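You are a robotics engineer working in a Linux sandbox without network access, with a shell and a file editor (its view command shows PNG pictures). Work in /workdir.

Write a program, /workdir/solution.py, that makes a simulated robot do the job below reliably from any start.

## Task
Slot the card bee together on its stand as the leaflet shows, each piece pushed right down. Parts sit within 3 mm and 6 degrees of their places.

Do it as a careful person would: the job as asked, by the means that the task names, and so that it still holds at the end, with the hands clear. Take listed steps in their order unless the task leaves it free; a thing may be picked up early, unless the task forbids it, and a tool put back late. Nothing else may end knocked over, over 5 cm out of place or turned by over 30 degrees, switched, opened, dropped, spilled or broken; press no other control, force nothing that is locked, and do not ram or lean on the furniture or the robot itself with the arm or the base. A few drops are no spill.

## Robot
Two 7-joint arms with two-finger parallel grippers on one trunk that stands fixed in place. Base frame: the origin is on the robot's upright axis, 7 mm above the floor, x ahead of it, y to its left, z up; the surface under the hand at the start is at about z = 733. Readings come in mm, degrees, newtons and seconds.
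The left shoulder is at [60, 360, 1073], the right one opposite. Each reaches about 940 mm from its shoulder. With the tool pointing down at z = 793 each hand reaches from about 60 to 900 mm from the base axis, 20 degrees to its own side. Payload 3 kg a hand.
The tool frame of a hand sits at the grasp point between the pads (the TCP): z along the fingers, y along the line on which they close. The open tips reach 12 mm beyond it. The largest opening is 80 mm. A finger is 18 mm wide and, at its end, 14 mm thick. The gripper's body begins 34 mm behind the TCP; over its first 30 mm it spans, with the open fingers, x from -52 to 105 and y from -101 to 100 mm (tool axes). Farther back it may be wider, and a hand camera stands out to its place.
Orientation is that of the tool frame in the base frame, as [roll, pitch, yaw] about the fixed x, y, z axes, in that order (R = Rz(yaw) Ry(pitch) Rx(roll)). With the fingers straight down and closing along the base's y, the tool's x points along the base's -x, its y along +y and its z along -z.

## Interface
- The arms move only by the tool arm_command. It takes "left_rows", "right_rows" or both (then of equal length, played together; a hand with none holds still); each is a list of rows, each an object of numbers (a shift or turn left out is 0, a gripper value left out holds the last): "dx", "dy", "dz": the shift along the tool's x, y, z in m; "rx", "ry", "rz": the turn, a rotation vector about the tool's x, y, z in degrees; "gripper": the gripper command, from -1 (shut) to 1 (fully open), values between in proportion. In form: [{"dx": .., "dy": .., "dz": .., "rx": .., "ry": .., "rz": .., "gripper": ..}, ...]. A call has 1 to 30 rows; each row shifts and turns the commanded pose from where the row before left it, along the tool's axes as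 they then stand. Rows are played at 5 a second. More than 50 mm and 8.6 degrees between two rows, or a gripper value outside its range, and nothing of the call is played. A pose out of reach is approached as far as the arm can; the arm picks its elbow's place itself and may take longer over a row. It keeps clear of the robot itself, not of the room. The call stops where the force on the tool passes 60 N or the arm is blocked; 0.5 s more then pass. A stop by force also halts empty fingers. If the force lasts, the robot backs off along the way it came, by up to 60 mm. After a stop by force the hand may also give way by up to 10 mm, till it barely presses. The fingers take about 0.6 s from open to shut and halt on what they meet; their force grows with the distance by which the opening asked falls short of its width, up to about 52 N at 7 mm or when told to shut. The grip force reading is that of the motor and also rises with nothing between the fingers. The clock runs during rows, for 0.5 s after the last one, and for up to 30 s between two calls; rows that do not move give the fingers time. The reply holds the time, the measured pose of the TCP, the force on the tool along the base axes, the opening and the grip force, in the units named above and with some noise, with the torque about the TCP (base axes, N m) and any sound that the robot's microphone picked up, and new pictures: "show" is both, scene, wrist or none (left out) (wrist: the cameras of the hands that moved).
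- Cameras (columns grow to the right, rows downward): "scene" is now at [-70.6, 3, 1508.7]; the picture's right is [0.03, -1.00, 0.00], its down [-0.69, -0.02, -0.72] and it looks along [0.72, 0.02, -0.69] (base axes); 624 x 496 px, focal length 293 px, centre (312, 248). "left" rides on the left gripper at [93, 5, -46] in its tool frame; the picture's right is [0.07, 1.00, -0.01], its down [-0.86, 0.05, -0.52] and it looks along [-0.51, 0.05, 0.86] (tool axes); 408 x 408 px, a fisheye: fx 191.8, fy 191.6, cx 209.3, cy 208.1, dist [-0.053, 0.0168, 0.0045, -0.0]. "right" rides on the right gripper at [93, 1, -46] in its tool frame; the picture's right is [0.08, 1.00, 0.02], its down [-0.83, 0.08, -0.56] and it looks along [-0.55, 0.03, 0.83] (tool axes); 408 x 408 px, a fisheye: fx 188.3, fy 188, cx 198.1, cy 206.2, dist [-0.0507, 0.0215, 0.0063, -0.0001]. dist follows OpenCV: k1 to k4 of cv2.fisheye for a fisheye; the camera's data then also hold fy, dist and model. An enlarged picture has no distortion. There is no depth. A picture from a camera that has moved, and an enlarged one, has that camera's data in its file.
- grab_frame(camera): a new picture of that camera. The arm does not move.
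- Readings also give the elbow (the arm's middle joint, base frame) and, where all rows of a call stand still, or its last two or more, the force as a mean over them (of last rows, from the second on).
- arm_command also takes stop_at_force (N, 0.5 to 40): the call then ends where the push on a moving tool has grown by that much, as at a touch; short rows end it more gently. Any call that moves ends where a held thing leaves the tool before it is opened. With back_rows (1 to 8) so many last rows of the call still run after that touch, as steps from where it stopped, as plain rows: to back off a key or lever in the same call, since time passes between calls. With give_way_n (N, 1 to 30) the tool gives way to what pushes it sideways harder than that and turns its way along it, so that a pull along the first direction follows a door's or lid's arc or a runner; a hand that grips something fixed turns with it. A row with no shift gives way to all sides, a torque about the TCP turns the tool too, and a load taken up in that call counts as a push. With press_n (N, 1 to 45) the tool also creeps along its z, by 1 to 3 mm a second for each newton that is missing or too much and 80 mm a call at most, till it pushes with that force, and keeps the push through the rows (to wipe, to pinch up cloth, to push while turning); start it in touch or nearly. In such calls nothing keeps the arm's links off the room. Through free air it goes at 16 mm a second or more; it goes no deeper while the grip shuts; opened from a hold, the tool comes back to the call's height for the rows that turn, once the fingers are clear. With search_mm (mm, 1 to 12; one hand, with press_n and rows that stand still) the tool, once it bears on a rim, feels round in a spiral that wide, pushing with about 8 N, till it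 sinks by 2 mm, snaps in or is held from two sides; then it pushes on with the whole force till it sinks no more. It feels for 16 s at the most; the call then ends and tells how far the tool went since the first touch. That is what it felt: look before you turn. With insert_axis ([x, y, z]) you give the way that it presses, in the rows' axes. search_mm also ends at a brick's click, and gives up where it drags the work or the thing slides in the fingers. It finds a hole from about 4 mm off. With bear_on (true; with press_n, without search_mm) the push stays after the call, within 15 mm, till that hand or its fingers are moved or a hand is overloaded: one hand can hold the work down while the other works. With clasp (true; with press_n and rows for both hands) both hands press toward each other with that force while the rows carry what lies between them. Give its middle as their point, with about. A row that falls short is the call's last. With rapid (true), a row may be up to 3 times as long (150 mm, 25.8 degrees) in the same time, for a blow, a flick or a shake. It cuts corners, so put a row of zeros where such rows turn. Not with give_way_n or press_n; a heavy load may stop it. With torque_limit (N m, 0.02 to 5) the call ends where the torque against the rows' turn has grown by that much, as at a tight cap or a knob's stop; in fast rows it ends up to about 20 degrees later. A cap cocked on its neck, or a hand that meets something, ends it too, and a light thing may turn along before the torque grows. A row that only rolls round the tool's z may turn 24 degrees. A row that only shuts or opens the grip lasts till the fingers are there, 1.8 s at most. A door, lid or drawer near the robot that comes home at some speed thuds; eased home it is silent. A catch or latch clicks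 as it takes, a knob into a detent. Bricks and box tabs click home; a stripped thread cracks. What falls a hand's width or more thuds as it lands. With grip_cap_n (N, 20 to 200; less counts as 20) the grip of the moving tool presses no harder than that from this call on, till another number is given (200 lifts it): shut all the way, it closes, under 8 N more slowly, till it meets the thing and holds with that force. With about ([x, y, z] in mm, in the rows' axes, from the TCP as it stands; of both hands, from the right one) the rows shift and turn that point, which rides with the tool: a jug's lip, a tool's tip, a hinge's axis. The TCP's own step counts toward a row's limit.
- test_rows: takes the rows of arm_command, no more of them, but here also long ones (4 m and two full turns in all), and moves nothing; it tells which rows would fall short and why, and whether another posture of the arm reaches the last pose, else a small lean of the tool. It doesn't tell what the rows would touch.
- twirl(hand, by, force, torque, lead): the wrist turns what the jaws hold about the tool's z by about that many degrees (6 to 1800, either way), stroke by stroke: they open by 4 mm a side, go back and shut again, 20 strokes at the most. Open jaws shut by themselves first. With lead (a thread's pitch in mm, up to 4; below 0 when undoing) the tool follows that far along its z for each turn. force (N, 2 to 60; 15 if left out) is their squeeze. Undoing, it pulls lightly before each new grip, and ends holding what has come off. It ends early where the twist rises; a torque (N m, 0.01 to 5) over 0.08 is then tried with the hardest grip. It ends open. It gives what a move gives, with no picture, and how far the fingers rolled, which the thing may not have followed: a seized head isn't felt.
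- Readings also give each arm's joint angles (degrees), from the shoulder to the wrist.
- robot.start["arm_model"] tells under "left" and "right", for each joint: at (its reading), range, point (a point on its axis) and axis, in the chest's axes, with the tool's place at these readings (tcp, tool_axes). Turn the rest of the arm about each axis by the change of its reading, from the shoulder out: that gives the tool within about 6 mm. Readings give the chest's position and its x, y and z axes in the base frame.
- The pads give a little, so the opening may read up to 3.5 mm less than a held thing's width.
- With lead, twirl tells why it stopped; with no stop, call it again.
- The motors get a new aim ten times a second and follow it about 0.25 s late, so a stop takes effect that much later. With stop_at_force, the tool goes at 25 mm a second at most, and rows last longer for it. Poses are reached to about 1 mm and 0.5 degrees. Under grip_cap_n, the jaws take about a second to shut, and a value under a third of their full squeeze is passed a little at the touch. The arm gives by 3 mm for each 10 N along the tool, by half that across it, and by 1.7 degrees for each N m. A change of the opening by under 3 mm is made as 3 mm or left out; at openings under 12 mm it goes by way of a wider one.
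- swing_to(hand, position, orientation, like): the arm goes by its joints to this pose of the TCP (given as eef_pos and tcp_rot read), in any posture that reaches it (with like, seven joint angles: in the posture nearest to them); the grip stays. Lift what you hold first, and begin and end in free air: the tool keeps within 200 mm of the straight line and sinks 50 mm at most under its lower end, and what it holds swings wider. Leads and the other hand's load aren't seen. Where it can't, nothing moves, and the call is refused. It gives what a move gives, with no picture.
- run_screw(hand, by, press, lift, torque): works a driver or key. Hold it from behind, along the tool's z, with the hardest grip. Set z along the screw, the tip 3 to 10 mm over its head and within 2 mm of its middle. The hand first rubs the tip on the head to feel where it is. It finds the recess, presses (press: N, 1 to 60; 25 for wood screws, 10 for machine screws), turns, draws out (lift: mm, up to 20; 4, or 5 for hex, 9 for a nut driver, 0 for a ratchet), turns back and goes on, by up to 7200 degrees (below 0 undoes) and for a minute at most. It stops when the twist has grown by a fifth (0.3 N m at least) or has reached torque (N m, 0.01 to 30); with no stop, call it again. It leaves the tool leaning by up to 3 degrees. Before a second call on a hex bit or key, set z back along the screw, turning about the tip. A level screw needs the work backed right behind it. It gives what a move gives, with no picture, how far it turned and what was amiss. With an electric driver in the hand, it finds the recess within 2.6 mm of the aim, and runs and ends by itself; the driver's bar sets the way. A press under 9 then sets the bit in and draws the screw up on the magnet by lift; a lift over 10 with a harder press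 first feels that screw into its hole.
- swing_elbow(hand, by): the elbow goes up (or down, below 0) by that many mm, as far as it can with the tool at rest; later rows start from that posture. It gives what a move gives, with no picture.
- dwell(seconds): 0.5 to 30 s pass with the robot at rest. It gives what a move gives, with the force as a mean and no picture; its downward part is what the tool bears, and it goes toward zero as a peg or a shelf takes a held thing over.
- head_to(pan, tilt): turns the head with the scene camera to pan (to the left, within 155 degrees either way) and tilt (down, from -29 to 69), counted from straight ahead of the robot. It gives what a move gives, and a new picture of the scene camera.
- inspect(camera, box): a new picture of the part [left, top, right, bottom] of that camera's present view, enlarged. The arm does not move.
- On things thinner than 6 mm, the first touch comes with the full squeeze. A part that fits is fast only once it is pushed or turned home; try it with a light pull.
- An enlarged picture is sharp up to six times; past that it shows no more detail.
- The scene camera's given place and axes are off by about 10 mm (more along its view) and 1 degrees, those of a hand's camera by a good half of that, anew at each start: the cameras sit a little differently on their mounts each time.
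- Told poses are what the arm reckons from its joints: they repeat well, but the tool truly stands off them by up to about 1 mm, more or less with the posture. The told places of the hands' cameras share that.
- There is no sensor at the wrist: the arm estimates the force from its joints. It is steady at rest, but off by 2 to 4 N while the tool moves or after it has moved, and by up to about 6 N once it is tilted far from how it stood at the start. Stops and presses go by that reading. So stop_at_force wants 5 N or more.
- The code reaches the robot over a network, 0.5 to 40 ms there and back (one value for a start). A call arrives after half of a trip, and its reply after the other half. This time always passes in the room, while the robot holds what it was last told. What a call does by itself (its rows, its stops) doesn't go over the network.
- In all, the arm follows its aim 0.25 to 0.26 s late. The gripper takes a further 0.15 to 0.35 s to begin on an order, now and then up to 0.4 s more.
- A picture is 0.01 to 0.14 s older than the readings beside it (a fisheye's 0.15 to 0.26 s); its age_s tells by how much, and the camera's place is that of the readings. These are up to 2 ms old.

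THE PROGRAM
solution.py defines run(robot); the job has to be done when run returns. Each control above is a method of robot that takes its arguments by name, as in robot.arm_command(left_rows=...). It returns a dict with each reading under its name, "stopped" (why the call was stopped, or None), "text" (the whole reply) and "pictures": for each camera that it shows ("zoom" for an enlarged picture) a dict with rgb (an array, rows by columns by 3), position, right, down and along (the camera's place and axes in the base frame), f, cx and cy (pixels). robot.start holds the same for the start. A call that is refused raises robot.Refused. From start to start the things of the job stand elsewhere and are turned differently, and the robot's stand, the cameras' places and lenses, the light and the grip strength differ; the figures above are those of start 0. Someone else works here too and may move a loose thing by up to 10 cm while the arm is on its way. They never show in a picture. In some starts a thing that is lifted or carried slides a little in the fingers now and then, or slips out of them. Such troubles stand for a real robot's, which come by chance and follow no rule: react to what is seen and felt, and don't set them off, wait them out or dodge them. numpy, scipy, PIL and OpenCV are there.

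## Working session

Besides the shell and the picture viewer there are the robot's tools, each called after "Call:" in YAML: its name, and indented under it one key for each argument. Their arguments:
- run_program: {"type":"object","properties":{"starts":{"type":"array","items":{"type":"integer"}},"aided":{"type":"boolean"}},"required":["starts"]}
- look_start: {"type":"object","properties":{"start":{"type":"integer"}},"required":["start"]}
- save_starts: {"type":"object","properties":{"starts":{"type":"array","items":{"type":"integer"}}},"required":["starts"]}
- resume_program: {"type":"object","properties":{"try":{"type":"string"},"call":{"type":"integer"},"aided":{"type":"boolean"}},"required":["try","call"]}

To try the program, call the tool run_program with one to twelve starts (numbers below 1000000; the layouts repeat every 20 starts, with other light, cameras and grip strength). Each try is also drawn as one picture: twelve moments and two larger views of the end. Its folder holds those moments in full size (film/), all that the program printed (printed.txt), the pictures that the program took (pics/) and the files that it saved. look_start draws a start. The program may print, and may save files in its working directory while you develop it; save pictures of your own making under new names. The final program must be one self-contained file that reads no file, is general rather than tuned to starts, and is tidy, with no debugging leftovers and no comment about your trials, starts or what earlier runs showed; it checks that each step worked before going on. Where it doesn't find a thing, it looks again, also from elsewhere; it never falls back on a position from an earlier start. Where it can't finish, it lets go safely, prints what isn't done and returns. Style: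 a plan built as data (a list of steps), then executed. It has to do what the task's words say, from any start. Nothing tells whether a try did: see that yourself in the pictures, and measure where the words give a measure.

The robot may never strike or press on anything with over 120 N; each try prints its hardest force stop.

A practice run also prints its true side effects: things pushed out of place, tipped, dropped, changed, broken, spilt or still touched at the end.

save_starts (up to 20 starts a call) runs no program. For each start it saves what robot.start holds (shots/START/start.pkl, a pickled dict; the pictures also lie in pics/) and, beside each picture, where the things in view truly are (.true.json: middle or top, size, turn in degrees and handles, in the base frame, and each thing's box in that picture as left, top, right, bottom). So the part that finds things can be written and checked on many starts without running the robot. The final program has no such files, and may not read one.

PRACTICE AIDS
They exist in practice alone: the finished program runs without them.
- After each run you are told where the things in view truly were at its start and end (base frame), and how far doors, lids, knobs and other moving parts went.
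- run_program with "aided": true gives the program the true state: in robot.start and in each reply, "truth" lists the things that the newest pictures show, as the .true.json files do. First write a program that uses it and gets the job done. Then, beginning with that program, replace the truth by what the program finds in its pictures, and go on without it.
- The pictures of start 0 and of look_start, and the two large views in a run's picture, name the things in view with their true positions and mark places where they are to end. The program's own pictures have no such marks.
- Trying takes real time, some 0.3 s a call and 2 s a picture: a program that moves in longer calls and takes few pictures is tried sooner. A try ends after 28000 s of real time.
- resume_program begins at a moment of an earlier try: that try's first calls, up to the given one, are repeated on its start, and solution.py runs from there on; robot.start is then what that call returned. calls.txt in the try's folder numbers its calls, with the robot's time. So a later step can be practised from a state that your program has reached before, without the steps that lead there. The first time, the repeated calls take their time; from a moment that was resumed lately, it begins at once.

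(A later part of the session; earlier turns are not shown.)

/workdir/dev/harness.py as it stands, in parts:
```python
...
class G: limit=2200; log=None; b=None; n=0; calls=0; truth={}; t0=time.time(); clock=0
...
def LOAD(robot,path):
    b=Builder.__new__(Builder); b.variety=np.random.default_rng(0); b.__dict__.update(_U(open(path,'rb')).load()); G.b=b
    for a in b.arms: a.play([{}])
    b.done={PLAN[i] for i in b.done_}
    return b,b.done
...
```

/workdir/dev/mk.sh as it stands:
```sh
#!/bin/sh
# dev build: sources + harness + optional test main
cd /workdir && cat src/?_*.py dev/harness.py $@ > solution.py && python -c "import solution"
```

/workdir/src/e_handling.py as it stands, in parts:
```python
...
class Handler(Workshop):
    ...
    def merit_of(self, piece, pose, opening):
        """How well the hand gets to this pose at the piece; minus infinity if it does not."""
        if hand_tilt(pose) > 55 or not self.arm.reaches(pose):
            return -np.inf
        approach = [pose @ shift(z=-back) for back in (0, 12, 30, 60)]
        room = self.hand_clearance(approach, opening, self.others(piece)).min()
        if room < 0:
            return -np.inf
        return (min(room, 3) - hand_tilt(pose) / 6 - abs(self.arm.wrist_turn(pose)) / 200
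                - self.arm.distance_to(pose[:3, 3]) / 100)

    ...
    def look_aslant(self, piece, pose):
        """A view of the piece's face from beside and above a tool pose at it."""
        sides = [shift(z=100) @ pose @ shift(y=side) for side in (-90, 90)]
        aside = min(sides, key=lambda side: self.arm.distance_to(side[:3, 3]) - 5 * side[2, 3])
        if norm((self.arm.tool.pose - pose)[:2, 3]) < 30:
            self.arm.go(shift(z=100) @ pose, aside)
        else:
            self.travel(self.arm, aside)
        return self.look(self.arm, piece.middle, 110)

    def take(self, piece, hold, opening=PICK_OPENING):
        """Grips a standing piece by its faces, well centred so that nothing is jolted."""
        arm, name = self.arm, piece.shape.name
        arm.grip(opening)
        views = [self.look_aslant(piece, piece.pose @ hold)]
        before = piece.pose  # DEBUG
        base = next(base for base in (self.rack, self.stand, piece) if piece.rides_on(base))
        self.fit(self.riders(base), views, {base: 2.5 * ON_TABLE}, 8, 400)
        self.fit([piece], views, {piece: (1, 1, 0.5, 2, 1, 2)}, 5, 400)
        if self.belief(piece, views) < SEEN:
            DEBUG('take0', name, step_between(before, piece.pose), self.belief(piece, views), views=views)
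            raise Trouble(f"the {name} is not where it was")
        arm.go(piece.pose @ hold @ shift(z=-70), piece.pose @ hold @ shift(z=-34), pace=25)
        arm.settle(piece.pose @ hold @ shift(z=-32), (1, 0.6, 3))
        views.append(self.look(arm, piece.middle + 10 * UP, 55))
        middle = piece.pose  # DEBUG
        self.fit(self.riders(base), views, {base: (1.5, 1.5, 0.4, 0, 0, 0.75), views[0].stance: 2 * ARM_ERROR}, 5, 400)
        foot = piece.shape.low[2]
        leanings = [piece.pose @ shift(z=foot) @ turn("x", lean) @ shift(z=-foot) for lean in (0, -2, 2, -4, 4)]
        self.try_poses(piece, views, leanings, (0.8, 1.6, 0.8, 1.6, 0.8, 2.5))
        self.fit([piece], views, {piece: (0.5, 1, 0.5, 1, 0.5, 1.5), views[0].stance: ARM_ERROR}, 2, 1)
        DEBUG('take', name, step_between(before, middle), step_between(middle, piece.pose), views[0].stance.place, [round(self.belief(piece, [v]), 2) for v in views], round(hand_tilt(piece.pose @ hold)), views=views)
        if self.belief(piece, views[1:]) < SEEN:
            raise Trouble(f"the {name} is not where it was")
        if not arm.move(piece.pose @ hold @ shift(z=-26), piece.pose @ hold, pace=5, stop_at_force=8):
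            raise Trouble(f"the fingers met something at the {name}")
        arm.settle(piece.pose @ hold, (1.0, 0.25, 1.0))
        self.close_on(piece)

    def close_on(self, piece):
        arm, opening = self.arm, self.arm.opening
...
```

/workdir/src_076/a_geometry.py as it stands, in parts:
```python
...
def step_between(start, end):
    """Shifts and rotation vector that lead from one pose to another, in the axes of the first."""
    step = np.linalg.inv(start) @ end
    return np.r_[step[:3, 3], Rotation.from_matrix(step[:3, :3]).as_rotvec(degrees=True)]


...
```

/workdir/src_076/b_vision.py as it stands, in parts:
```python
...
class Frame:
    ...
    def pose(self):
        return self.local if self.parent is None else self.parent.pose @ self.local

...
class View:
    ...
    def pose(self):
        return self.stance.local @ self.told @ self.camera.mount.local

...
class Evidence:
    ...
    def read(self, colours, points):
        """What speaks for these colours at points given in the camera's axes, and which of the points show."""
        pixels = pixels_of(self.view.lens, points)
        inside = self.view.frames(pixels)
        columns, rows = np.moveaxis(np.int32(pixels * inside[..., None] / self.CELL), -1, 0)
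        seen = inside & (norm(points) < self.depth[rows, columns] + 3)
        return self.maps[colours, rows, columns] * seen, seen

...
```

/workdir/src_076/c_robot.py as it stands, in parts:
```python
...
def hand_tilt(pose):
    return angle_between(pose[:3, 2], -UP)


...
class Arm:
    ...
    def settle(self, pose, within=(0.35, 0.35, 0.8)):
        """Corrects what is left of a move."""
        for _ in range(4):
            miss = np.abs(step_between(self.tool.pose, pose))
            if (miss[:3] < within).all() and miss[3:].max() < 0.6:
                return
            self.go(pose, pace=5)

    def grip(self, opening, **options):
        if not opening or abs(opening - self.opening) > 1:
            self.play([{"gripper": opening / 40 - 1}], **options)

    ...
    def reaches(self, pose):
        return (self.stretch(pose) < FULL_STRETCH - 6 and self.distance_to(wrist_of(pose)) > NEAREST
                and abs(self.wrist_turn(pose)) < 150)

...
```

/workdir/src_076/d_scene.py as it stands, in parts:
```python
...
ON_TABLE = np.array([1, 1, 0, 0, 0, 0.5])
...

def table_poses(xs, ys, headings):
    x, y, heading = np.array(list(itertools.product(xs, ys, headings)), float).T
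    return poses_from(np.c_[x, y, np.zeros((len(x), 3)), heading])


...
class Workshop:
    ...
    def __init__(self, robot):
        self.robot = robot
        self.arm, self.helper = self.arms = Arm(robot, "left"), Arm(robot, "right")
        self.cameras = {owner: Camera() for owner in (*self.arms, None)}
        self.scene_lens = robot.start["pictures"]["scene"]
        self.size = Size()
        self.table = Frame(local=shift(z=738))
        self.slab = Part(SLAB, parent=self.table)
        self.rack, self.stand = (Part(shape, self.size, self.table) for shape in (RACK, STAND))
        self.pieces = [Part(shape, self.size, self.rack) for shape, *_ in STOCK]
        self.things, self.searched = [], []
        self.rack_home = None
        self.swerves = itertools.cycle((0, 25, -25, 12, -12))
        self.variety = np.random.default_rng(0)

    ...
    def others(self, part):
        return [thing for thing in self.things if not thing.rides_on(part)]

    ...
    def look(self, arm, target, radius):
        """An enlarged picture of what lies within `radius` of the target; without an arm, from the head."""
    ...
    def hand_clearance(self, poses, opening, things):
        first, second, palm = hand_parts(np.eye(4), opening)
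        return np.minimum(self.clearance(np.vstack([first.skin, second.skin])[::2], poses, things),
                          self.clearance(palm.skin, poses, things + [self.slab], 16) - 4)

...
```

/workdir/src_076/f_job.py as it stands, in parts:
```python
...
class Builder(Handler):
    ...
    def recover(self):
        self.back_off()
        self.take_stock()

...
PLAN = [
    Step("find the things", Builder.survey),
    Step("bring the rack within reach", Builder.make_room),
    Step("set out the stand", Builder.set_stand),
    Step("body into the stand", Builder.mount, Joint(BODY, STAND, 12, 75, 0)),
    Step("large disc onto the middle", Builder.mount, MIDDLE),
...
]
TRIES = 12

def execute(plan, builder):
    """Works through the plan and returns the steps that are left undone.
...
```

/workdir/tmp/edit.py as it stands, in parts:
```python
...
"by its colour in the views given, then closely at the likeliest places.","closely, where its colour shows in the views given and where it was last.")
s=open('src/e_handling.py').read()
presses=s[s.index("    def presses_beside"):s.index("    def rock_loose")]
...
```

```bash
cd /workdir && sh dev/mk.sh && echo built; cat src/b_vision.py
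```

```text
built


# ---------------------------------------------------------------------------- what is where

class Frame:
    """A pose that rides on another frame, or stands in the base frame."""

    def __init__(self, parent=None, local=None):
        self.parent = parent
        self.local = np.eye(4) if local is None else local

    @property
    def pose(self):
        return self.local if self.parent is None else self.parent.pose @ self.local

    @property
    def place(self):
        return self.pose[:3, 3]

    def put(self, pose, parent):
        self.parent = parent
        self.local = pose if parent is None else np.linalg.inv(parent.pose) @ pose

    def rides_on(self, frame):
        return self is frame or (self.parent is not None and self.parent.rides_on(frame))


class Size:
    """The factor by which things are larger than their shapes."""

    value = 1.0


class Part(Frame):
    """A thing in the room."""

    def __init__(self, shape, size=Size, parent=None, local=None):
        super().__init__(parent, local)
        self.shape, self.size = shape, size

    def outside(self, points):
        return moved(self.pose, np.multiply(points, self.size.value))

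    def inside(self, points):
        return moved(np.linalg.inv(self.pose), points) / self.size.value

    def distance(self, points):
        return self.shape.distance(self.inside(points)) * self.size.value

    def hit(self, eye, points):
        return self.shape.hit(self.inside(eye), self.inside(points))

    @property
    def middle(self):
        return self.outside(self.shape.middle)

    @property
    def skin(self):
        return self.outside(self.shape.skin)

    @property
    def upper_normal(self):
        """The normal of a card's upper face."""
        normal = self.pose[:3, 1]
        return normal if normal[2] >= 0 else -normal


# ---------------------------------------------------------------------------- pictures

# Each colour, in brighter and dimmer light, as logarithms measured against the table: red to green,
# green to blue, brightness; then how widely each of the three varies.
PALETTE = {
    TABLE: [((0.00, 0.00, -0.10), (0.019, 0.032, 0.30))],
    WOOD: [((0.31, 0.25, -0.40), (0.065, 0.13, 0.32)), ((0.29, 0.27, -0.90), (0.08, 0.13, 0.35))],
    GREEN: [((-0.45, 0.50, -0.75), (0.20, 0.16, 0.48))],
    YELLOW: [((0.29, 1.30, -0.35), (0.08, 0.45, 0.38)), ((0.32, 0.92, -1.20), (0.08, 0.26, 0.40))],
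    BLACK: [((0.10, -0.08, -1.08), (0.05, 0.06, 0.18)), ((0.11, -0.03, -1.55), (0.06, 0.08, 0.33)),
            ((0.17, 0.09, -1.95), (0.08, 0.15, 0.30))],
    RED: [((1.05, 0.12, -1.40), (0.26, 0.34, 0.45))],
    WHITE: [((0.06, -0.09, 0.30), (0.04, 0.05, 0.20)), ((0.08, -0.055, -0.05), (0.038, 0.048, 0.28)),
            ((0.06, -0.045, -0.55), (0.04, 0.05, 0.20))],
    RIM: [((0.14, 0.02, -0.60), (0.06, 0.08, 0.55))],
}


def sample(image, pixels):
    """The image's values at these places (last axis: column, row); zero outside it."""
    flat = np.float32(pixels).reshape(-1, 2)
    padded = np.resize(flat, (len(flat) // 1024 + 1, 1024, 2))
    values = cv2.remap(image, padded, None, cv2.INTER_LINEAR)
    return values.reshape((-1,) + image.shape[2:])[:len(flat)].reshape(pixels.shape[:-1] + image.shape[2:])


def pixels_of(lens, local):
    """Where points, given in a camera's axes, show in its picture."""
    if lens.get("model") == "fisheye":
        angle = np.arctan2(norm(local[..., :2]), local[..., 2])
        flat = unit(local[..., :2]) * (angle * np.polyval([*lens["dist"][::-1], 1], angle ** 2))[..., None]
    else:
        flat = local[..., :2] / np.maximum(local[..., 2:], 1.0)
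    return flat * (lens["f"], lens.get("fy", lens["f"])) + (lens["cx"], lens["cy"])


def camera_pose(picture):
    pose = shift(*picture["position"])
    pose[:3, :3] = Rotation.from_matrix(np.c_[picture["right"], picture["down"], picture["along"]]).as_matrix()
    return pose


class Camera:
    """What is learnt about one camera: how it sits on its mount, and how the table looks to it."""

    tint_range = (0.2, 0.25, 0.7)

    def __init__(self):
        self.mount = Frame()
        self.table_tint = np.array([-0.06, 0.12, 5.0])


class View:
    """One picture, with the hands as they stood; `stance` is the error of the arm that held the camera."""

    def __init__(self, picture, camera, hands, things, table_points):
        self.lens, self.camera, self.hands, self.stance = picture, camera, hands, Frame()
        self.told = camera_pose(picture)
        self.image = cv2.GaussianBlur(np.float32(picture["rgb"]), (0, 0), 0.7) + 8
        self.extent = np.array(self.image.shape[1::-1])
        self.colours = self.classify(table_points[self.shows(table_points, things + hands)])

    @property
    def pose(self):
        return self.stance.local @ self.told @ self.camera.mount.local

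    @property
    def eye(self):
        return self.pose[:3, 3]

    def pixels(self, points):
        return pixels_of(self.lens, moved(np.linalg.inv(self.pose), points))

    def frames(self, pixels):
        return ((pixels > 3) & (pixels < self.extent - 4)).all(axis=-1)

    def shows(self, points, things):
        """Which of the points are in the picture and behind none of the things."""
        seen = self.frames(self.pixels(points))
        for thing in things:
            seen[seen] = thing.hit(self.eye, points[seen]) == 1
        return seen

    def classify(self, bare_points):
        """For each colour, a map of how likely each pixel has it; the bare table sets the balance."""
        red, green, blue = cv2.split(np.log(self.image))
        tints = cv2.merge([red - green, green - blue, green])
        bare = sample(tints, self.pixels(bare_points))
        bare = bare[(np.abs(bare - self.camera.table_tint) < self.camera.tint_range).all(axis=1)]
        if len(bare) > 15:
            crowding = (np.abs(bare[:, None, :2] - bare[::len(bare) // 200 + 1, :2]) < 0.02).all(axis=2).sum(axis=1)
            self.camera.table_tint = np.median(bare[crowding >= np.median(crowding)], axis=0)
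        tints -= np.float32(self.camera.table_tint)
        odds = np.array([sum((1 + (((tints - mean) / spread) ** 2).sum(axis=-1) / 6) ** -4.5 / spread.prod()
                             for mean, spread in np.float32(shades)) for shades in PALETTE.values()])
        chances = odds / (odds[:RIM].sum(axis=0) + 1e-4)
        chances[RIM] = odds[RIM] / (odds[[RIM, WOOD, GREEN, YELLOW, RED]].sum(axis=0) + 0.2 * odds[TABLE] + 1e-4)
        return np.float16(chances)

    def colour_at(self, colours, pixels):
        """How well the pixels suit the colours that are expected there, with the benefit of the doubt."""
        cells = np.clip(np.rint(pixels).astype(int), 0, self.extent - 1)
        return np.sqrt(self.colours[colours, cells[..., 1], cells[..., 0]], dtype=np.float32)


# ---------------------------------------------------------------------------- fitting outlines

# Edge points of a part in one view: the pixels by which each moves across its edge per mm of each
# base axis, and the offsets and strengths of the picture's edges nearby.
Matches = namedtuple("Matches", "part view points gains offsets strengths")


def match_edges(part, view, things, reach):
    """Looks for the picture's edges within `reach` mm of the part's visible edges."""
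    edges, axes = part.shape.edges, part.pose[:3, :3]
    points, normals = part.outside(edges.points), edges.normals @ axes.T
    keep = (unit(view.eye - points) * normals).sum(axis=1) > 0.2
    keep[keep] = view.shows(points[keep] + 0.3 * normals[keep], things)
    points, normals, colours = points[keep], normals[keep], edges.colours[keep]
    inward = edges.inward[keep] @ axes.T
    pixels = view.pixels(points)
    slopes = (view.pixels(points[:, None] + 0.01 * np.eye(3)) - pixels[:, None]) / 0.01
    along = unit(np.einsum("nij,ni->nj", slopes, np.cross(normals, inward)))
    across = along[:, ::-1] * (1, -1)
    across *= -np.sign(np.einsum("nij,ni,nj->n", slopes, inward, across))[:, None]
    gains = np.einsum("nij,nj->ni", slopes, across)

    half = int(np.clip(reach * norm(gains).max(initial=0), 5, 70)) + 3
    steps = np.arange(-half, half + 1.0)
    lines = pixels[:, None] + steps[:, None] * across[:, None]
    profile = sum(sample(view.image, lines + side * along[:, None]) for side in (-1.5, 0, 1.5)) / 3
    contrast = norm(profile[:, 2:] - profile[:, :-2]) * view.frames(lines[:, 1:-1])
    before, peak, after = contrast[:, :-2], contrast[:, 1:-1], contrast[:, 2:]
    strengths = ((peak > before) & (peak >= after)) * peak ** 2 / (peak ** 2 + (3 + 0.05 * norm(profile[:, 2:-2])) ** 2)
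    offsets = steps[2:-2] + np.clip((after - before) / (2 * (2 * peak - before - after) + 1e-9), -0.5, 0.5)
    own = view.colour_at(colours[:, None], lines)
    strengths *= 0.15 + 0.85 * own[:, :-4] * (1 - 0.5 * own[:, 4:])
    best = np.argsort(-strengths, axis=1)[:, :5]
    return Matches(part, view, points, gains,
                   np.take_along_axis(offsets, best, 1), np.take_along_axis(strengths, best, 1))


def leverage(found, frame):
    """How far the matched points move across their edges for each shift and turn of the frame."""
    if isinstance(frame, Size):
        return (found.gains * (found.points - found.part.place)).sum(1, keepdims=True) * (found.part.size is frame)
    sign, pose = float(found.part.rides_on(frame)), frame.pose
    if frame is found.view.camera.mount:
        sign, pose = -1.0, found.view.pose
    elif frame is found.view.stance:
        sign = -1.0
    arms = np.radians(np.cross(found.points - pose[:3, 3], found.gains))
    return sign * np.hstack([found.gains @ pose[:3, :3], arms @ pose[:3, :3]])


def best_change(levers, offsets, strengths, done, starts):
    """The change, in units of its spread, that lays most model edges on picture edges."""
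    levers, offsets, strengths = np.float32(levers), np.float32(offsets), np.float32(strengths)

    def weigh(changes, blur):
        misses = offsets - (np.float32(changes) @ levers.T)[..., None]
        weights = strengths * np.exp(-np.minimum(0.5 * (misses / blur) ** 2, 20))
        total = weights.sum(axis=-1) + 0.1
        merit = 0.3 * np.log(total).sum(axis=-1) - 0.5 * ((changes + done) ** 2).sum(axis=-1)
        return merit, 1 - 0.1 / total, (weights * misses).sum(axis=-1) / total

    def best_first(changes, blur):
        return changes[np.argsort(-batchwise(lambda some: weigh(some, blur)[0], changes, 50))]

    changes = starts
    widest = max(1.5, np.abs(offsets).max(initial=0) / 4)
    for blur, keep in ((8.0, 24), (4.0, 20), (2.5, 14), (1.5, 8), (0.8, 4)):
        if blur > widest:
            continue
        changes = best_first(changes, blur)[:keep]
        for _ in range(4):
            _, trust, pull = weigh(changes, blur)
            stiffness = 0.3 / blur ** 2 * (levers.T * trust[:, None]) @ levers + np.eye(len(done))
            force = 0.3 / blur ** 2 * pull @ levers - changes - done
            changes = changes + np.linalg.solve(stiffness, force[..., None])[..., 0]
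    return best_first(changes, 0.8)[0]


def fit(sights, free, things, reach, tries=200):
    """Moves the free frames, each within its spreads, till the parts' edges lie on those of the views."""
    free = {frame: np.atleast_1d(spread).astype(float) for frame, spread in free.items()}
    spreads = np.concatenate(list(free.values()))
    used = spreads > 0
    done = np.zeros(used.sum())
    for starts, span in ((tries, reach), (1, 1.0)):
        found = [match_edges(part, view, things + view.hands, span) for part, view in sights]
        levers = np.vstack([np.hstack([leverage(one, frame) for frame in free]) for one in found]) * spreads
        guesses = np.random.default_rng(0).normal(size=(starts, len(done))) * np.linspace(0, 1.2, starts)[:, None]
        change = np.zeros(len(spreads))
        change[used] = best_change(levers[:, used], np.vstack([one.offsets for one in found]),
                                   np.vstack([one.strengths for one in found]), done, guesses)
        done += change[used]
        for frame, step in zip(free, np.split(change * spreads, np.cumsum([len(s) for s in free.values()]))):
            if isinstance(frame, Size):
                frame.value *= 1 + step[0]
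            else:
                frame.local = frame.local @ poses_from(step)


def agreement(part, views, things):
    """The share of the part's visible edges that the views bear out; less where hardly any are visible."""
    found = [match_edges(part, view, things + view.hands, 0) for view in views]
    borne = np.concatenate([((np.abs(one.offsets) < np.maximum(1.3, 0.4 * norm(one.gains))[:, None])
                             * np.minimum(one.strengths / 0.3, 1)).max(axis=1) for one in found])
    return borne.sum() / max(len(borne) + 5, 50 * (len(views) - 1))


def colour_share(part, views, things):
    """The share of the part's visible faces that has the right colour in the views."""
    faces = part.shape.faces
    points, normals = part.outside(faces.points), faces.normals @ part.pose[:3, :3].T
    right, total = 3.75, 5.0
    for view in views:
        weights = (unit(view.eye - points) * normals).sum(axis=1) - 0.25
        seen = weights > 0
        seen[seen] = view.shows(points[seen] + 0.3 * normals[seen], things + view.hands)
        right += weights[seen] @ (view.colour_at(faces.colours[seen], view.pixels(points[seen])) > 0.2)
        total += weights[seen].sum()
    return right / total


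# ---------------------------------------------------------------------------- searching by colour

class Evidence:
    """What a view says for and against a part's colours at each pixel, given the other things."""

    CELL = 3

    def __init__(self, view, part, others):
        self.view = view
        lens, size, own = view.lens, view.extent // self.CELL, np.unique(part.shape.faces.colours)
        chances = np.array([cv2.resize(one, size, interpolation=cv2.INTER_AREA) for one in np.float32(view.colours)])
        columns, rows = np.meshgrid(*((np.arange(count) + 0.5) * self.CELL - 0.5 for count in size))
        rays = unit(np.dstack([columns - lens["cx"], rows - lens["cy"], np.full(rows.shape, lens["f"])]))
        ends = moved(view.pose, 3000 * rays.reshape(-1, 3))
        self.depth, explained = np.full(rows.shape, 3000.0), np.zeros(chances.shape, bool)
        for thing in others + view.hands:
            depth = 3000 * thing.hit(view.eye, ends).reshape(rows.shape)
            self.depth = np.minimum(self.depth, depth)
            explained[np.unique(thing.shape.faces.colours)] |= depth < 3000
        votes = np.minimum(chances - 0.35, ~explained)
        any_own = votes[own].max(axis=0)
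        self.maps = np.array([*(votes + any_own) / 2, any_own, -(chances * ~explained)[own].sum(axis=0)])

    def read(self, colours, points):
        """What speaks for these colours at points given in the camera's axes, and which of the points show."""
        pixels = pixels_of(self.view.lens, points)
        inside = self.view.frames(pixels)
        columns, rows = np.moveaxis(np.int32(pixels * inside[..., None] / self.CELL), -1, 0)
        seen = inside & (norm(points) < self.depth[rows, columns] + 3)
        return self.maps[colours, rows, columns] * seen, seen

    def score(self, probes, poses, strictness):
        """For each pose, how much of the part shows in the right colour, less what shows in a wrong one."""
        local = np.float32(np.linalg.inv(self.view.pose) @ poses)
        points = swept(local, np.float32(probes.points))
        facing = np.abs((np.float32(probes.normals) @ local[:, :3, :3].transpose(0, 2, 1) * unit(points)).sum(axis=-1))
        votes = self.read(probes.colours, points)[0]
        return (np.minimum(votes, strictness * votes) * facing).mean(axis=1)


def traces_in(evidence, grid):
    """For each point of a grid, how well the views agree on the part's colours there."""
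    votes, seen = zip(*(one.read(OWN, moved(np.linalg.inv(one.view.pose), grid)) for one in evidence))
    return np.maximum(np.sum(votes, axis=0) / (np.sum(seen, axis=0) + 1), 0) ** 2


def probes_of(part):
    probes = part.shape.probes()
    order = np.random.default_rng(0).permutation(len(probes.points))
    return chosen(probes._replace(points=probes.points * part.size.value), order)


def ranked(poses, probes, evidence, strictness=1):
    """The poses, those first that suit the colours best; of very many, only the better ones."""
    def best_first(poses, count):
        few = chosen(probes, slice(count))
        scores = batchwise(lambda some: sum(one.score(few, some, strictness) for one in evidence), poses, 500)
        return poses[np.argsort(-scores)]

    return best_first(poses if len(poses) < 2500 else best_first(poses, 60)[:len(poses) // 12], 400)


def apart(poses, traits, gap, keep):
    """The first few poses whose traits, a set of points for each, lie at least `gap` apart."""
    kept = []
    while len(poses) and len(kept) < keep:
        kept.append(poses[0])
        far = norm(traits - traits[0]).mean(axis=1) > gap
        poses, traits = poses[far], traits[far]
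    return np.array(kept)


def search(part, evidence, guesses, spread, count=3):
    """The poses near the guesses, best first and apart from each other, that suit the colours best."""
    random, probes, centre = np.random.default_rng(0), probes_of(part), shift(*part.shape.middle * part.size.value)

    def best(poses, gap, keep):
        poses = ranked(poses, probes, evidence)
        return apart(poses, swept(poses, probes.points[:12]), gap, keep)

    poses = best(guesses, 12, 6 * count)
    for share in np.geomspace(1.2, 0.15, 9):
        steps = poses_from(random.normal(size=(60, 6)) * np.multiply(spread, share) * (np.arange(60) > 0)[:, None])
        poses = (poses[:, None] @ centre @ steps @ np.linalg.inv(centre)).reshape(-1, 4, 4)
        poses = best(poses, 5 + 5 * share, max(count, round(5 * count * share)))
    return poses[:count]


def shortlist(card, evidence, guesses, count):
    """Guesses in different planes at which a card lies wholly within its colours, which may go on beyond it."""
    probes = probes_of(card)
    poses = ranked(guesses, chosen(probes, probes.colours != FOREIGN), evidence, 7)
    planes = 30 * poses[:, :3, 1, None] * poses[:, None, :3, 1]
    return apart(poses, np.hstack([swept(poses, [card.shape.middle]), planes]), 4.5, count)
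```

Call:
run_program:
  starts: [1006]

```text
start 1006: the program ran to its end; ended at 798 s after 536 calls; force stops 0; side effects: none; picture: runs/077_start1006/film.png
truly, at the start (base frame, mm): bee stand middle [757.0, -151.0, 753.0], turned -99.0 degrees; card bee body middle [847.0, 178.0, 789.0], turned -79.0 degrees; small black card disc middle [661.0, 232.0, 770.0], turned 105.0 degrees; yellow card disc middle [684.0, 144.0, 776.0], turned 105.0 degrees; large black card disc middle [664.0, 198.0, 780.0], turned 109.0 degrees; yellow card disc middle [707.0, 57.0, 776.0], turned 105.0 degrees; small black card disc middle [695.0, 100.0, 770.0], turned 105.0 degrees; card wing middle [760.0, 237.0, 786.0], turned -75.0 degrees; card wing middle [782.0, 154.0, 786.0], turned -75.0 degrees; card feeler piece middle [787.0, 33.0, 776.0], turned -75.0 degrees; bee parts rack middle [748.0, 145.0, 749.0], turned -75.0 degrees
truly, at the end (base frame, mm): bee stand middle [612.0, -61.0, 753.0], turned -65.0 degrees; card bee body middle [612.0, -60.0, 795.0], turned -65.0 degrees; small black card disc middle [597.0, -28.0, 814.0], turned 115.0 degrees; yellow card disc middle [607.0, -50.0, 814.0], turned 115.0 degrees; large black card disc middle [617.0, -72.0, 815.0], turned 114.0 degrees; yellow card disc middle [627.0, -94.0, 814.0], turned 115.0 degrees; small black card disc middle [638.0, -115.0, 814.0], turned 115.0 degrees; card wing middle [633.0, -65.0, 862.0], turned -66.0 degrees; card wing middle [602.0, -79.0, 862.0], turned -65.0 degrees; card feeler piece middle [580.0, 8.0, 843.0], turned -65.0 degrees
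```

```bash
cd /workdir && grep "=====" runs/077_start1006/log.txt; sed -n 545,595p runs/076_start1006/calls.txt | tr '\n' ';'
```

```text
0|0s ===== find the things 
44|91s ===== bring the rack within reach 
75|334s ===== set out the stand 
92|354s ===== body into the stand 
137|426s ===== large disc onto the middle 
176|497s ===== front yellow disc 
221|557s ===== rear yellow disc 
258|603s ===== front small disc 
298|649s ===== rear small disc 
336|695s ===== feelers onto the head 
376|752s ===== check what the wings will cover 
415|788s ===== far wing 
457|861s ===== near wing 
494|917s ===== slide the rack back 
521|959s ===== check the whole bee 
531|969s ===== hands clear 
545 833.4 s arm_command;546 834.7 s arm_command;547 838.6 s arm_command;548 839.4 s arm_command;549 841.5 s arm_command;550 844.4 s arm_command;551 845.3 s arm_command;552 846.6 s arm_command;553 847.9 s arm_command;554 848.8 s arm_command;555 848.8 s inspect;556 849.3 s inspect;557 853.5 s arm_command;558 854.4 s arm_command;559 854.4 s inspect;560 857.5 s arm_command;561 858.4 s arm_command;562 858.4 s inspect;563 861.6 s arm_command;564 862.5 s arm_command;565 863.8 s inspect;566 864.2 s inspect;567 867.2 s arm_command;568 868.1 s arm_command;569 868.1 s inspect;570 871.1 s arm_command;571 872.0 s arm_command;572 872.0 s inspect;573 874.5 s arm_command;574 875.4 s arm_command;575 876.2 s inspect;576 876.5 s inspect;577 876.8 s inspect;578 879.5 s inspect;579 881.7 s arm_command;580 882.6 s arm_command;581 882.6 s inspect;582 885.6 s arm_command;583 886.5 s arm_command;584 886.6 s inspect;585 888.6 s arm_command;586 889.5 s arm_command;587 897.0 s arm_command;588 897.9 s arm_command;589 897.9 s inspect;590 899.7 s arm_command;591 903.4 s arm_command;592 904.5 s arm_command;593 905.2 s arm_command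;594 905.2 s inspect;595 907.1 s arm_command;
```

```bash
cd /workdir && cat > /tmp/x.py <<'E'
def MAIN(robot):
    b,done=LOAD(robot,'/workdir/runs/077_start1006/state336.pkl')
    del PLAN[10:]
    G.limit=260
    for _ in range(3):
        try: b.recover(); break
        except Trouble as t: print(t)
    print(len(execute(PLAN,b)),"steps left")
TRIES=3
E
sh dev/mk.sh /tmp/x.py
```

```text
(no output)
```

Call:
resume_program:
  try: "076_start1006"
  call: 636

```text
start 1006: the program ran to its end; ended at 1189 s after 153 calls; force stops 0; side effects: none; picture: runs/078_start1006/film.png
truly, at the start (base frame, mm): bee stand middle [757.0, -151.0, 753.0], turned -99.0 degrees; card bee body middle [847.0, 178.0, 789.0], turned -79.0 degrees; small black card disc middle [661.0, 232.0, 770.0], turned 105.0 degrees; yellow card disc middle [684.0, 144.0, 776.0], turned 105.0 degrees; large black card disc middle [664.0, 198.0, 780.0], turned 109.0 degrees; yellow card disc middle [707.0, 57.0, 776.0], turned 105.0 degrees; small black card disc middle [695.0, 100.0, 770.0], turned 105.0 degrees; card wing middle [760.0, 237.0, 786.0], turned -75.0 degrees; card wing middle [782.0, 154.0, 786.0], turned -75.0 degrees; card feeler piece middle [787.0, 33.0, 776.0], turned -75.0 degrees; bee parts rack middle [748.0, 145.0, 749.0], turned -75.0 degrees
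truly, at the end (base frame, mm): bee stand middle [599.0, -68.0, 753.0], turned -65.0 degrees; card bee body middle [599.0, -67.0, 795.0], turned -65.0 degrees; small black card disc middle [584.0, -36.0, 814.0], turned 115.0 degrees; yellow card disc middle [594.0, -58.0, 814.0], turned 115.0 degrees; large black card disc middle [605.0, -79.0, 815.0], turned 115.0 degrees; yellow card disc middle [615.0, -101.0, 814.0], turned 115.0 degrees; small black card disc middle [625.0, -123.0, 814.0], turned 115.0 degrees; card wing middle [734.0, 401.0, 786.0], turned -80.0 degrees; card wing middle [748.0, 317.0, 786.0], turned -80.0 degrees; card feeler piece middle [486.0, 585.0, 756.0], turned -6.0 degrees; bee parts rack middle [713.0, 311.0, 749.0], turned -80.0 degrees
feelers onto the head: the feeler piece is not where it was
feelers onto the head: the feeler piece is not where it was
feelers onto the head: the fingers met something at the feeler piece
1 steps left
```

```bash
cd /workdir && cut -c1-330 runs/078_start1006/log.txt | grep -v odds
```

```text
10|9s straighten right [-25.1, 1.4, 57.8, 129.7, -2.0, 49.5, 23.6] [-0.4, 1.0, 33.1, 129.6, -1.2, 49.4, 23.3]
14|14s refind stand [601.  -67.3 737.1] [0.92, 0.88, 0.96, 0.93, 0.93, 0.94, 0.88] [d001]
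24|26s refind rack [713.1 311.4 737.6] [0.89, 0.84, 0.85, 0.05] [d002]
38|44s seek feeler piece [488.  600.  756.8] [486.6 586.6 756.4] [-0.99, 0.11, 0.0] 0.9658883213996887 [d003]
38|44s ===== feelers onto the head 
41|50s post [1.1 0.8 0.8] 0.7913317 [d004]
46|54s take0 feeler piece [ 5.8  1.7  0.4 -0.3  0.1 -0.7] 0.3592945593339913 [d005]
46|54s TROUBLE the feeler piece is not where it was
46|54s ===== feelers onto the head (recover)
65|71s refind stand [600.9 -67.4 737.1] [0.91, 0.87, 0.94, 0.93, 0.9, 0.97, 0.87] [d006]
75|81s refind rack [713.2 311.4 737.6] [0.88, 0.87, 0.84] [d007]
89|99s seek feeler piece [488.  600.  756.8] [486.9 586.4 755.7] [-0.99, 0.11, 0.0] 0.945388913154602 [d008]
89|99s ===== feelers onto the head 
92|104s post [1.2 0.8 0.6] 0.78853655 [d009]
97|109s take0 feeler piece [-5.6 -1.5  0.4  0.4 -0.2 -0.6] 0.3307119446071148 [d010]
97|109s TROUBLE the feeler piece is not where it was
97|109s ===== feelers onto the head (recover)
110|122s straighten right [-8.4, 13.6, 47.6, 118.1, -12.6, 53.2, 76.1] [41.0, 9.0, -3.7, 118.8, 0.6, 52.2, 67.0]
117|129s refind stand [600.9 -67.3 737.1] [0.91, 0.87, 0.94, 0.94, 0.94, 0.96, 0.93] [d011]
127|139s refind rack [713.4 311.8 737.6] [0.88, 0.82, 0.82] [d012]
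141|156s seek feeler piece [488.  592.  756.8] [486.1 586.2 757.1] [0.99, -0.11, 0.0] 0.9636021852493286 [d013]
141|156s ===== feelers onto the head 
144|160s post [1.1 0.6 0.1] 0.77586347 [d014]
152|166s take feeler piece [ 4.7  1.8  0.3 -0.2  0.  -0.5] [-1.2 -1.8  0.1  0.3 -0.2  0.6] [-1.2  0.4 -0.3] [0.72, 0.91] 49 [d015]
153|168s   ! arm_command {'stop_at_force': 8} left joints allow a turn about the tool's z of: [190.0, -140.0] stopped in row 8 (left hand): the force on the tool changed by as much as was asked; the commanded pose now lies on the row's line, as far along as the tool got [482.6, 556.5, 751.0] [-2.8, 0.5, -2.5] 11.6
153|168s TROUBLE the fingers met something at the feeler piece
153|168s END k 1.003 z 737.8 slab [409.9 805.8 737.8] -4.2 cpu 45
```

```bash
cd /workdir && python - <<'E'
from PIL import Image
r='runs/078_start1006/'
a=Image.open(r+'d005.jpg').crop((130,80,330,280)).resize((500,500),Image.LANCZOS)
b=Image.open(r+'d015.jpg').crop((130,80,330,280)).resize((500,500),Image.LANCZOS)
c=Image.open(r+'d015.jpg').crop((700,0,1400,700)).resize((500,500),Image.LANCZOS)
W=Image.new('RGB',(1500,500)); [W.paste(i,(500*k,0)) for k,i in enumerate((a,b,c))]; W.save('tmp/m4.png')
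E
grep -h "take0" runs/0[3-7]*/log.txt | cut -c1-140 | tail -30; echo; grep -h " take " runs/0[5-7]*/log.txt | sed -E 's/.* take ([a-z ]+) \[.*\[([0-9.]+), ([0-9.]+)\] ([0-9]+).*/\1,\2,\3,\4/' | python -c "
import sys,collections,numpy as np
d=collections.defaultdict(list)
for l in sys.stdin:
    try:
        n,a,b,t=l.strip().split(','); d[n].append((float(a),float(b),float(t)))
    except: pass
for n,v in d.items():
    v=np.array(v); print(n,len(v),np.percentile(v[:,0],[0,10,50]).round(2),np.percentile(v[:,1],[0,10,50]).round(2))
"
```

```text
542|743s take0 small black disc [ 5.  -6.8 -0.2  1.1 -0.  -0.3] 0.09668834546252787 [d053]
601|813s take0 small black disc [-0.4  0.9  0.2 -0.1 -0.   0.5] 0.05957121067623305 [d059]
519|987s take0 yellow disc [ 0.4 -0.   1.   0.2  0.   0.7] 0.04136113659234507 [d040]
1048|1883s take0 yellow disc [ 2.1 -4.8  0.   0.1  0.4  1.6] 0.26766606162054274 [d095]
248|552s take0 yellow disc [-4.3  0.8  0.1 -2.7 -0.2 -0.5] 0.38548672 [d021]
416|864s take0 wing [ 2.4 -0.7 -0.1 -0.   0.1 -0.2] 0.038615160236467896 [d037]
46|54s take0 feeler piece [ 5.8  1.7  0.4 -0.3  0.1 -0.7] 0.3592945593339913 [d005]
97|109s take0 feeler piece [-5.6 -1.5  0.4  0.4 -0.2 -0.6] 0.3307119446071148 [d010]

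body 24 [0.82 0.84 0.88] [0.69 0.79 0.95]
large black disc 24 [0.82 0.85 0.95] [0.82 0.86 0.94]
yellow disc 48 [0.77 0.84 0.89] [0.79 0.84 0.92]
small black disc 48 [0.78 0.82 0.9 ] [0.83 0.87 0.92]
feeler piece 25 [0.67 0.71 0.87] [0.82 0.83 0.9 ]
wing 45 [0.66 0.67 0.83] [0.48 0.7  0.87]
```

View /workdir/tmp/m4.png

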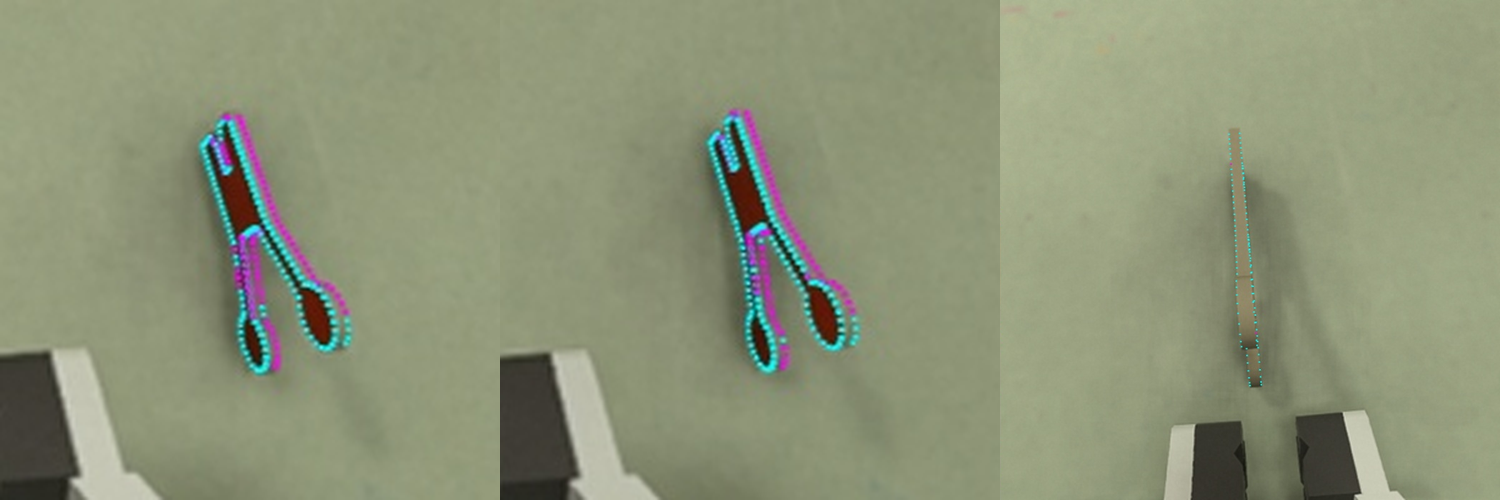

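```bash
cd /workdir && diff -rq src src_076; cat dev/ed.py; python - <<'E'
import sys; sys.path.insert(0,'dev')
def sub(f,*pairs):
    s=open(f).read()
    for a,b in zip(pairs[::2],pairs[1::2]):
        assert s.count(a)==1,(f,a,s.count(a))
        s=s.replace(a,b)
    open(f,'w').write(s)
sub('src/d_scene.py',
'''def table_poses(xs, ys, headings):''',
'''def along_table(part):
    """ON_TABLE in the axes of a part, whichever of them is upright."""
    upright = np.abs(part.pose[2, :3])
    return np.r_[1 - upright, upright / 2]


def table_poses(xs, ys, headings):''',
'''        self.things, self.searched = [], []
''','''        self.things, self.searched, self.failed_grips = [], [], []
''')
sub('src/e_handling.py',
'''        """How well the hand gets to this pose at the piece; minus infinity if it does not."""
        if hand_tilt(pose) > 55 or not self.arm.reaches(pose):
''','''        """How well the hand gets to this pose at the piece; minus infinity if it does not, or failed there twice."""
        failures = sum(np.abs(step_between(pose, failed)).max() < 8 for failed in self.failed_grips)
        if failures > 1 or hand_tilt(pose) > 55 or not self.arm.reaches(pose):
''',
'''        room = self.hand_clearance(approach, opening, self.others(piece)).min()
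''','''        room = self.hand_clearance(approach, opening, self.others(piece) + [self.slab]).min()
''',
'''        return self.look(self.arm, piece.middle, 110)
''','''        return self.look(self.arm, piece.middle, piece.shape.radius + 25 if piece.parent is self.table else 110)
''',
'''        arm, name = self.arm, piece.shape.name
        arm.grip(opening)
''','''        arm, name = self.arm, piece.shape.name
        self.failed_grips.append(piece.pose @ hold)
        arm.grip(opening)
''',
'''{base: 2.5 * ON_TABLE}, 8, 400)''','''{base: 2.5 * along_table(base)}, 8, 400)''',
'''        arm.settle(piece.pose @ hold, (1.0, 0.25, 1.0))
        self.close_on(piece)
''','''        arm.settle(piece.pose @ hold, (1.0, 0.25, 1.0))
        self.close_on(piece)
        self.failed_grips.clear()
''')
sub('src/f_job.py','TRIES = 12','TRIES = 15')
sub('dev/harness.py','b.variety=np.random.default_rng(0); b.__dict__','b.variety=np.random.default_rng(0); b.failed_grips=[]; b.__dict__')
E
cat > /tmp/x.py <<'E'
def MAIN(robot):
    b,done=LOAD(robot,'/workdir/runs/077_start1006/state336.pkl')
    G.limit=700
    for _ in range(3):
        try: b.recover(); break
        except Trouble as t: print(t)
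    print(len(execute(PLAN,b)),"steps left")
TRIES=5
E
sh dev/mk.sh /tmp/x.py && echo built
```

```text
def sub(p,*pairs):
    p='/workdir/src/'+p if '/' not in p else p
    s=open(p).read()
    for a,b in zip(pairs[::2],pairs[1::2]):
        if isinstance(a,tuple):
            i=s.index(a[0]); j=s.index(a[1],i) if a[1] else len(s); s=s[:i]+b+s[j:]
        else:
            assert a in s,(p,a)
            s=s.replace(a,b)
    open(p,'w').write(s)
built
```

Call:
resume_program:
  try: "076_start1006"
  call: 636

```text
start 1006: the program ran to its end; ended at 1314 s after 226 calls; force stops 1, the hardest at 60 N; side effects: none; picture: runs/079_start1006/film.png
truly, at the start (base frame, mm): bee stand middle [757.0, -151.0, 753.0], turned -99.0 degrees; card bee body middle [847.0, 178.0, 789.0], turned -79.0 degrees; small black card disc middle [661.0, 232.0, 770.0], turned 105.0 degrees; yellow card disc middle [684.0, 144.0, 776.0], turned 105.0 degrees; large black card disc middle [664.0, 198.0, 780.0], turned 109.0 degrees; yellow card disc middle [707.0, 57.0, 776.0], turned 105.0 degrees; small black card disc middle [695.0, 100.0, 770.0], turned 105.0 degrees; card wing middle [760.0, 237.0, 786.0], turned -75.0 degrees; card wing middle [782.0, 154.0, 786.0], turned -75.0 degrees; card feeler piece middle [787.0, 33.0, 776.0], turned -75.0 degrees; bee parts rack middle [748.0, 145.0, 749.0], turned -75.0 degrees
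truly, at the end (base frame, mm): bee stand middle [600.0, -70.0, 753.0], turned -65.0 degrees; card bee body middle [600.0, -69.0, 795.0], turned -65.0 degrees; small black card disc middle [585.0, -38.0, 814.0], turned 115.0 degrees; yellow card disc middle [595.0, -60.0, 814.0], turned 115.0 degrees; large black card disc middle [605.0, -81.0, 815.0], turned 116.0 degrees; yellow card disc middle [615.0, -103.0, 814.0], turned 115.0 degrees; small black card disc middle [625.0, -125.0, 814.0], turned 115.0 degrees; card wing middle [621.0, -74.0, 862.0], turned -64.0 degrees; card wing middle [591.0, -88.0, 862.0], turned -65.0 degrees; card feeler piece middle [568.0, -1.0, 843.0], turned 117.0 degrees
0 steps left
```

```bash
cd /workdir; cut -c1-380 runs/079_start1006/log.txt | grep -vE "odds|  bee |sight \[" | head -60
```

```text
10|10s straighten right [-25.6, 1.9, 58.3, 129.3, -1.9, 50.0, 23.8] [13.2, 1.0, 19.4, 129.3, -0.3, 50.0, 22.8]
14|15s refind stand [601.1 -67.3 737.1] [0.92, 0.87, 0.96, 0.94, 0.92, 0.94, 0.88] [d001]
24|25s refind rack [712.8 311.5 737.6] [0.88, 0.82, 0.85, 0.05] [d002]
36|43s seek feeler piece [480.  592.  764.8] [485.6 585.9 757.4] [0.99, -0.11, 0.0] 0.9563292860984802 [d003]
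36|43s ===== feelers onto the head 
39|47s post [ 1.4  0.6 -0.1] 0.7957217 [d004]
47|53s take feeler piece [-0.8 -0.5  0.  -0.2  0.3 -0.1] [-0.1  0.  -0.  -0.1  0.1 -0.2] [-0.3  0.2  0.5] [0.95, 0.88] 24 [d005]
51|58s route [[484.0, 564.0, 39.0], [515.0, 471.0, 39.0], [518.0, 110.0, 124.0], [575.0, 4.0, 186.0]]
67|87s sink [ 0.2 -0.8  2.4 -0.1  0.1 -0.3]
72|94s home [ 0.1 -0.4 -1.  -0.2  0.1 -0.3] [-2.3  1.5 -1.2] 2.0
78|101s seated [ 0.  -0.5  0.1 -0.3 -0.   2.1] False [0.84, 0.79, 0.91, 0.91, 0.94, 0.93, 0.86, 0.92] [d008]
78|101s ===== check what the wings will cover 
85|109s inspected [d009]
85|109s ===== far wing 
93|115s take wing [-0.7  1.   0.1  1.4  0.4  1.3] [ 0.1  0.5 -0.3  0.   0.1  0.2] [ 0.6 -0.2 -0.6] [0.85, 0.91] 0 [d010]
96|118s askew [-84.5  35.3  15.2] [ 0.  -0.1  0.1] 0.4908526934873617
100|123s drawn [0.699999988079071, 0.30000001192092896] [d011]
100|123s route [[734.0, 402.0, 104.0], [716.0, 510.0, 104.0], [516.0, 472.0, 104.0], [567.0, 165.0, 104.0], [622.0, 92.0, 104.0], [714.0, -17.0, 189.0], [621.0, -74.0, 233.0]]
113|165s sink [ 0.9  0.3  2.3  0.3 -0.1 -0.1]
118|175s home [ 0.2  0.6 -1.   0.2 -0.1  0.4] [-2.1 -1.7  0.1] 3.1
124|181s seated [-0.2  0.5 -0.6  0.4  0.3 -0.2] [ 0.2  0.2  0.1  0.3  0.3 -0.6] [0.86, 0.82, 0.83, 0.92, 0.88, 0.93, 0.97, 0.87, 0.88] [d014]
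124|181s ===== near wing 
132|189s take wing [0.5 0.5 0.  2.2 0.4 0.8] [0.7 0.4 0.2 0.1 0.1 0. ] [ 0.3 -0.6  0.3] [0.8, 0.93] 0 [d015]
138|194s askew [-0.  35.1 15.4] [-0.   0.1  0. ] 0.7293441403285421
142|200s drawn [0.6200000047683716, 0.27000001072883606] [d016]
142|201s route [[749.0, 317.0, 106.0], [781.0, 130.0, 156.0], [591.0, -89.0, 261.0]]
156|235s sink [ 0.2 -0.3  2.5 -0.1 -0.3  0. ]
158|238s home [-0.1 -0.1 -1.1  0.  -0.1  0. ] [-0.3 -1.7 -0.9] 3.1
164|244s seated [-0.3 -0.3 -0.7 -0.7  0.2 -0.9] [0.1 0.1 0.1 0.1 0.7 1. ] [0.85, 0.78, 0.9, 0.82, 0.88, 0.91, 0.88, 0.95, 0.89, 0.91] [d019]
164|244s ===== slide the rack back 
169|250s straighten left [78.5, 5.8, -69.7, 134.9, 3.9, 33.5, 15.9] [14.1, 2.3, -5.5, 134.4, -5.1, 34.0, 22.3]
172|253s   ! arm_command {'stop_at_force': 6} left joints allow a turn about the tool's z of: [280.0, -150.0] stopped in row 18 (left hand): the force on the tool changed by as much as was asked; the commanded pose now lies on the row's line, as far along as the tool got [610.0, 287.9, 758.0] [-2.9, -1.4, -0.1] 76.2
174|259s   ! arm_command {'stop_at_force': 35} left joints allow a turn about the tool's z of: [280.0, -140.0] stopped in row 14 (left hand): the force on the tool passed its limit at 60 N (the readings are from after the stop); the commanded pose is now the measured one [617.1, 260.7, 758.3] [-4.4, -1.1, 2.7] 76.2
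174|259s stroke left [610.2 286.9 758.8] -170 10 76 -0.8 [  0.  144.   -5.9] [-4.4 -1.1  2.7]
189|276s refind rack [718.6 296.1 737.2] [0.9] [d020]
193|282s   ! arm_command {'stop_at_force': 6} left joints allow a turn about the tool's z of: [280.0, -140.0] stopped in row 19 (left hand): the force on the tool changed by as much as was asked; the commanded pose now lies on the row's line, as far along as the tool got [614.5, 269.5, 758.1] [-2.1, -1.1, 0.3] 76.2
196|294s stroke left [615.1 269.8 758.8] -170 10 76 -0.7 [-2.6  2.  -4.8] [-3.7  4.2 10.8]
211|312s refind rack [750.  155.9 737.2] [0.88] [d021]
211|312s ===== check the whole bee 
214|315s post [ 0.5  0.5 -0. ] 0.77829826 [d022]
221|322s inspected [d023]
221|323s ===== hands clear 
226|328s END k 1.003 z 737.8 slab [409.9 805.8 737.8] -4.2 cpu 40
```

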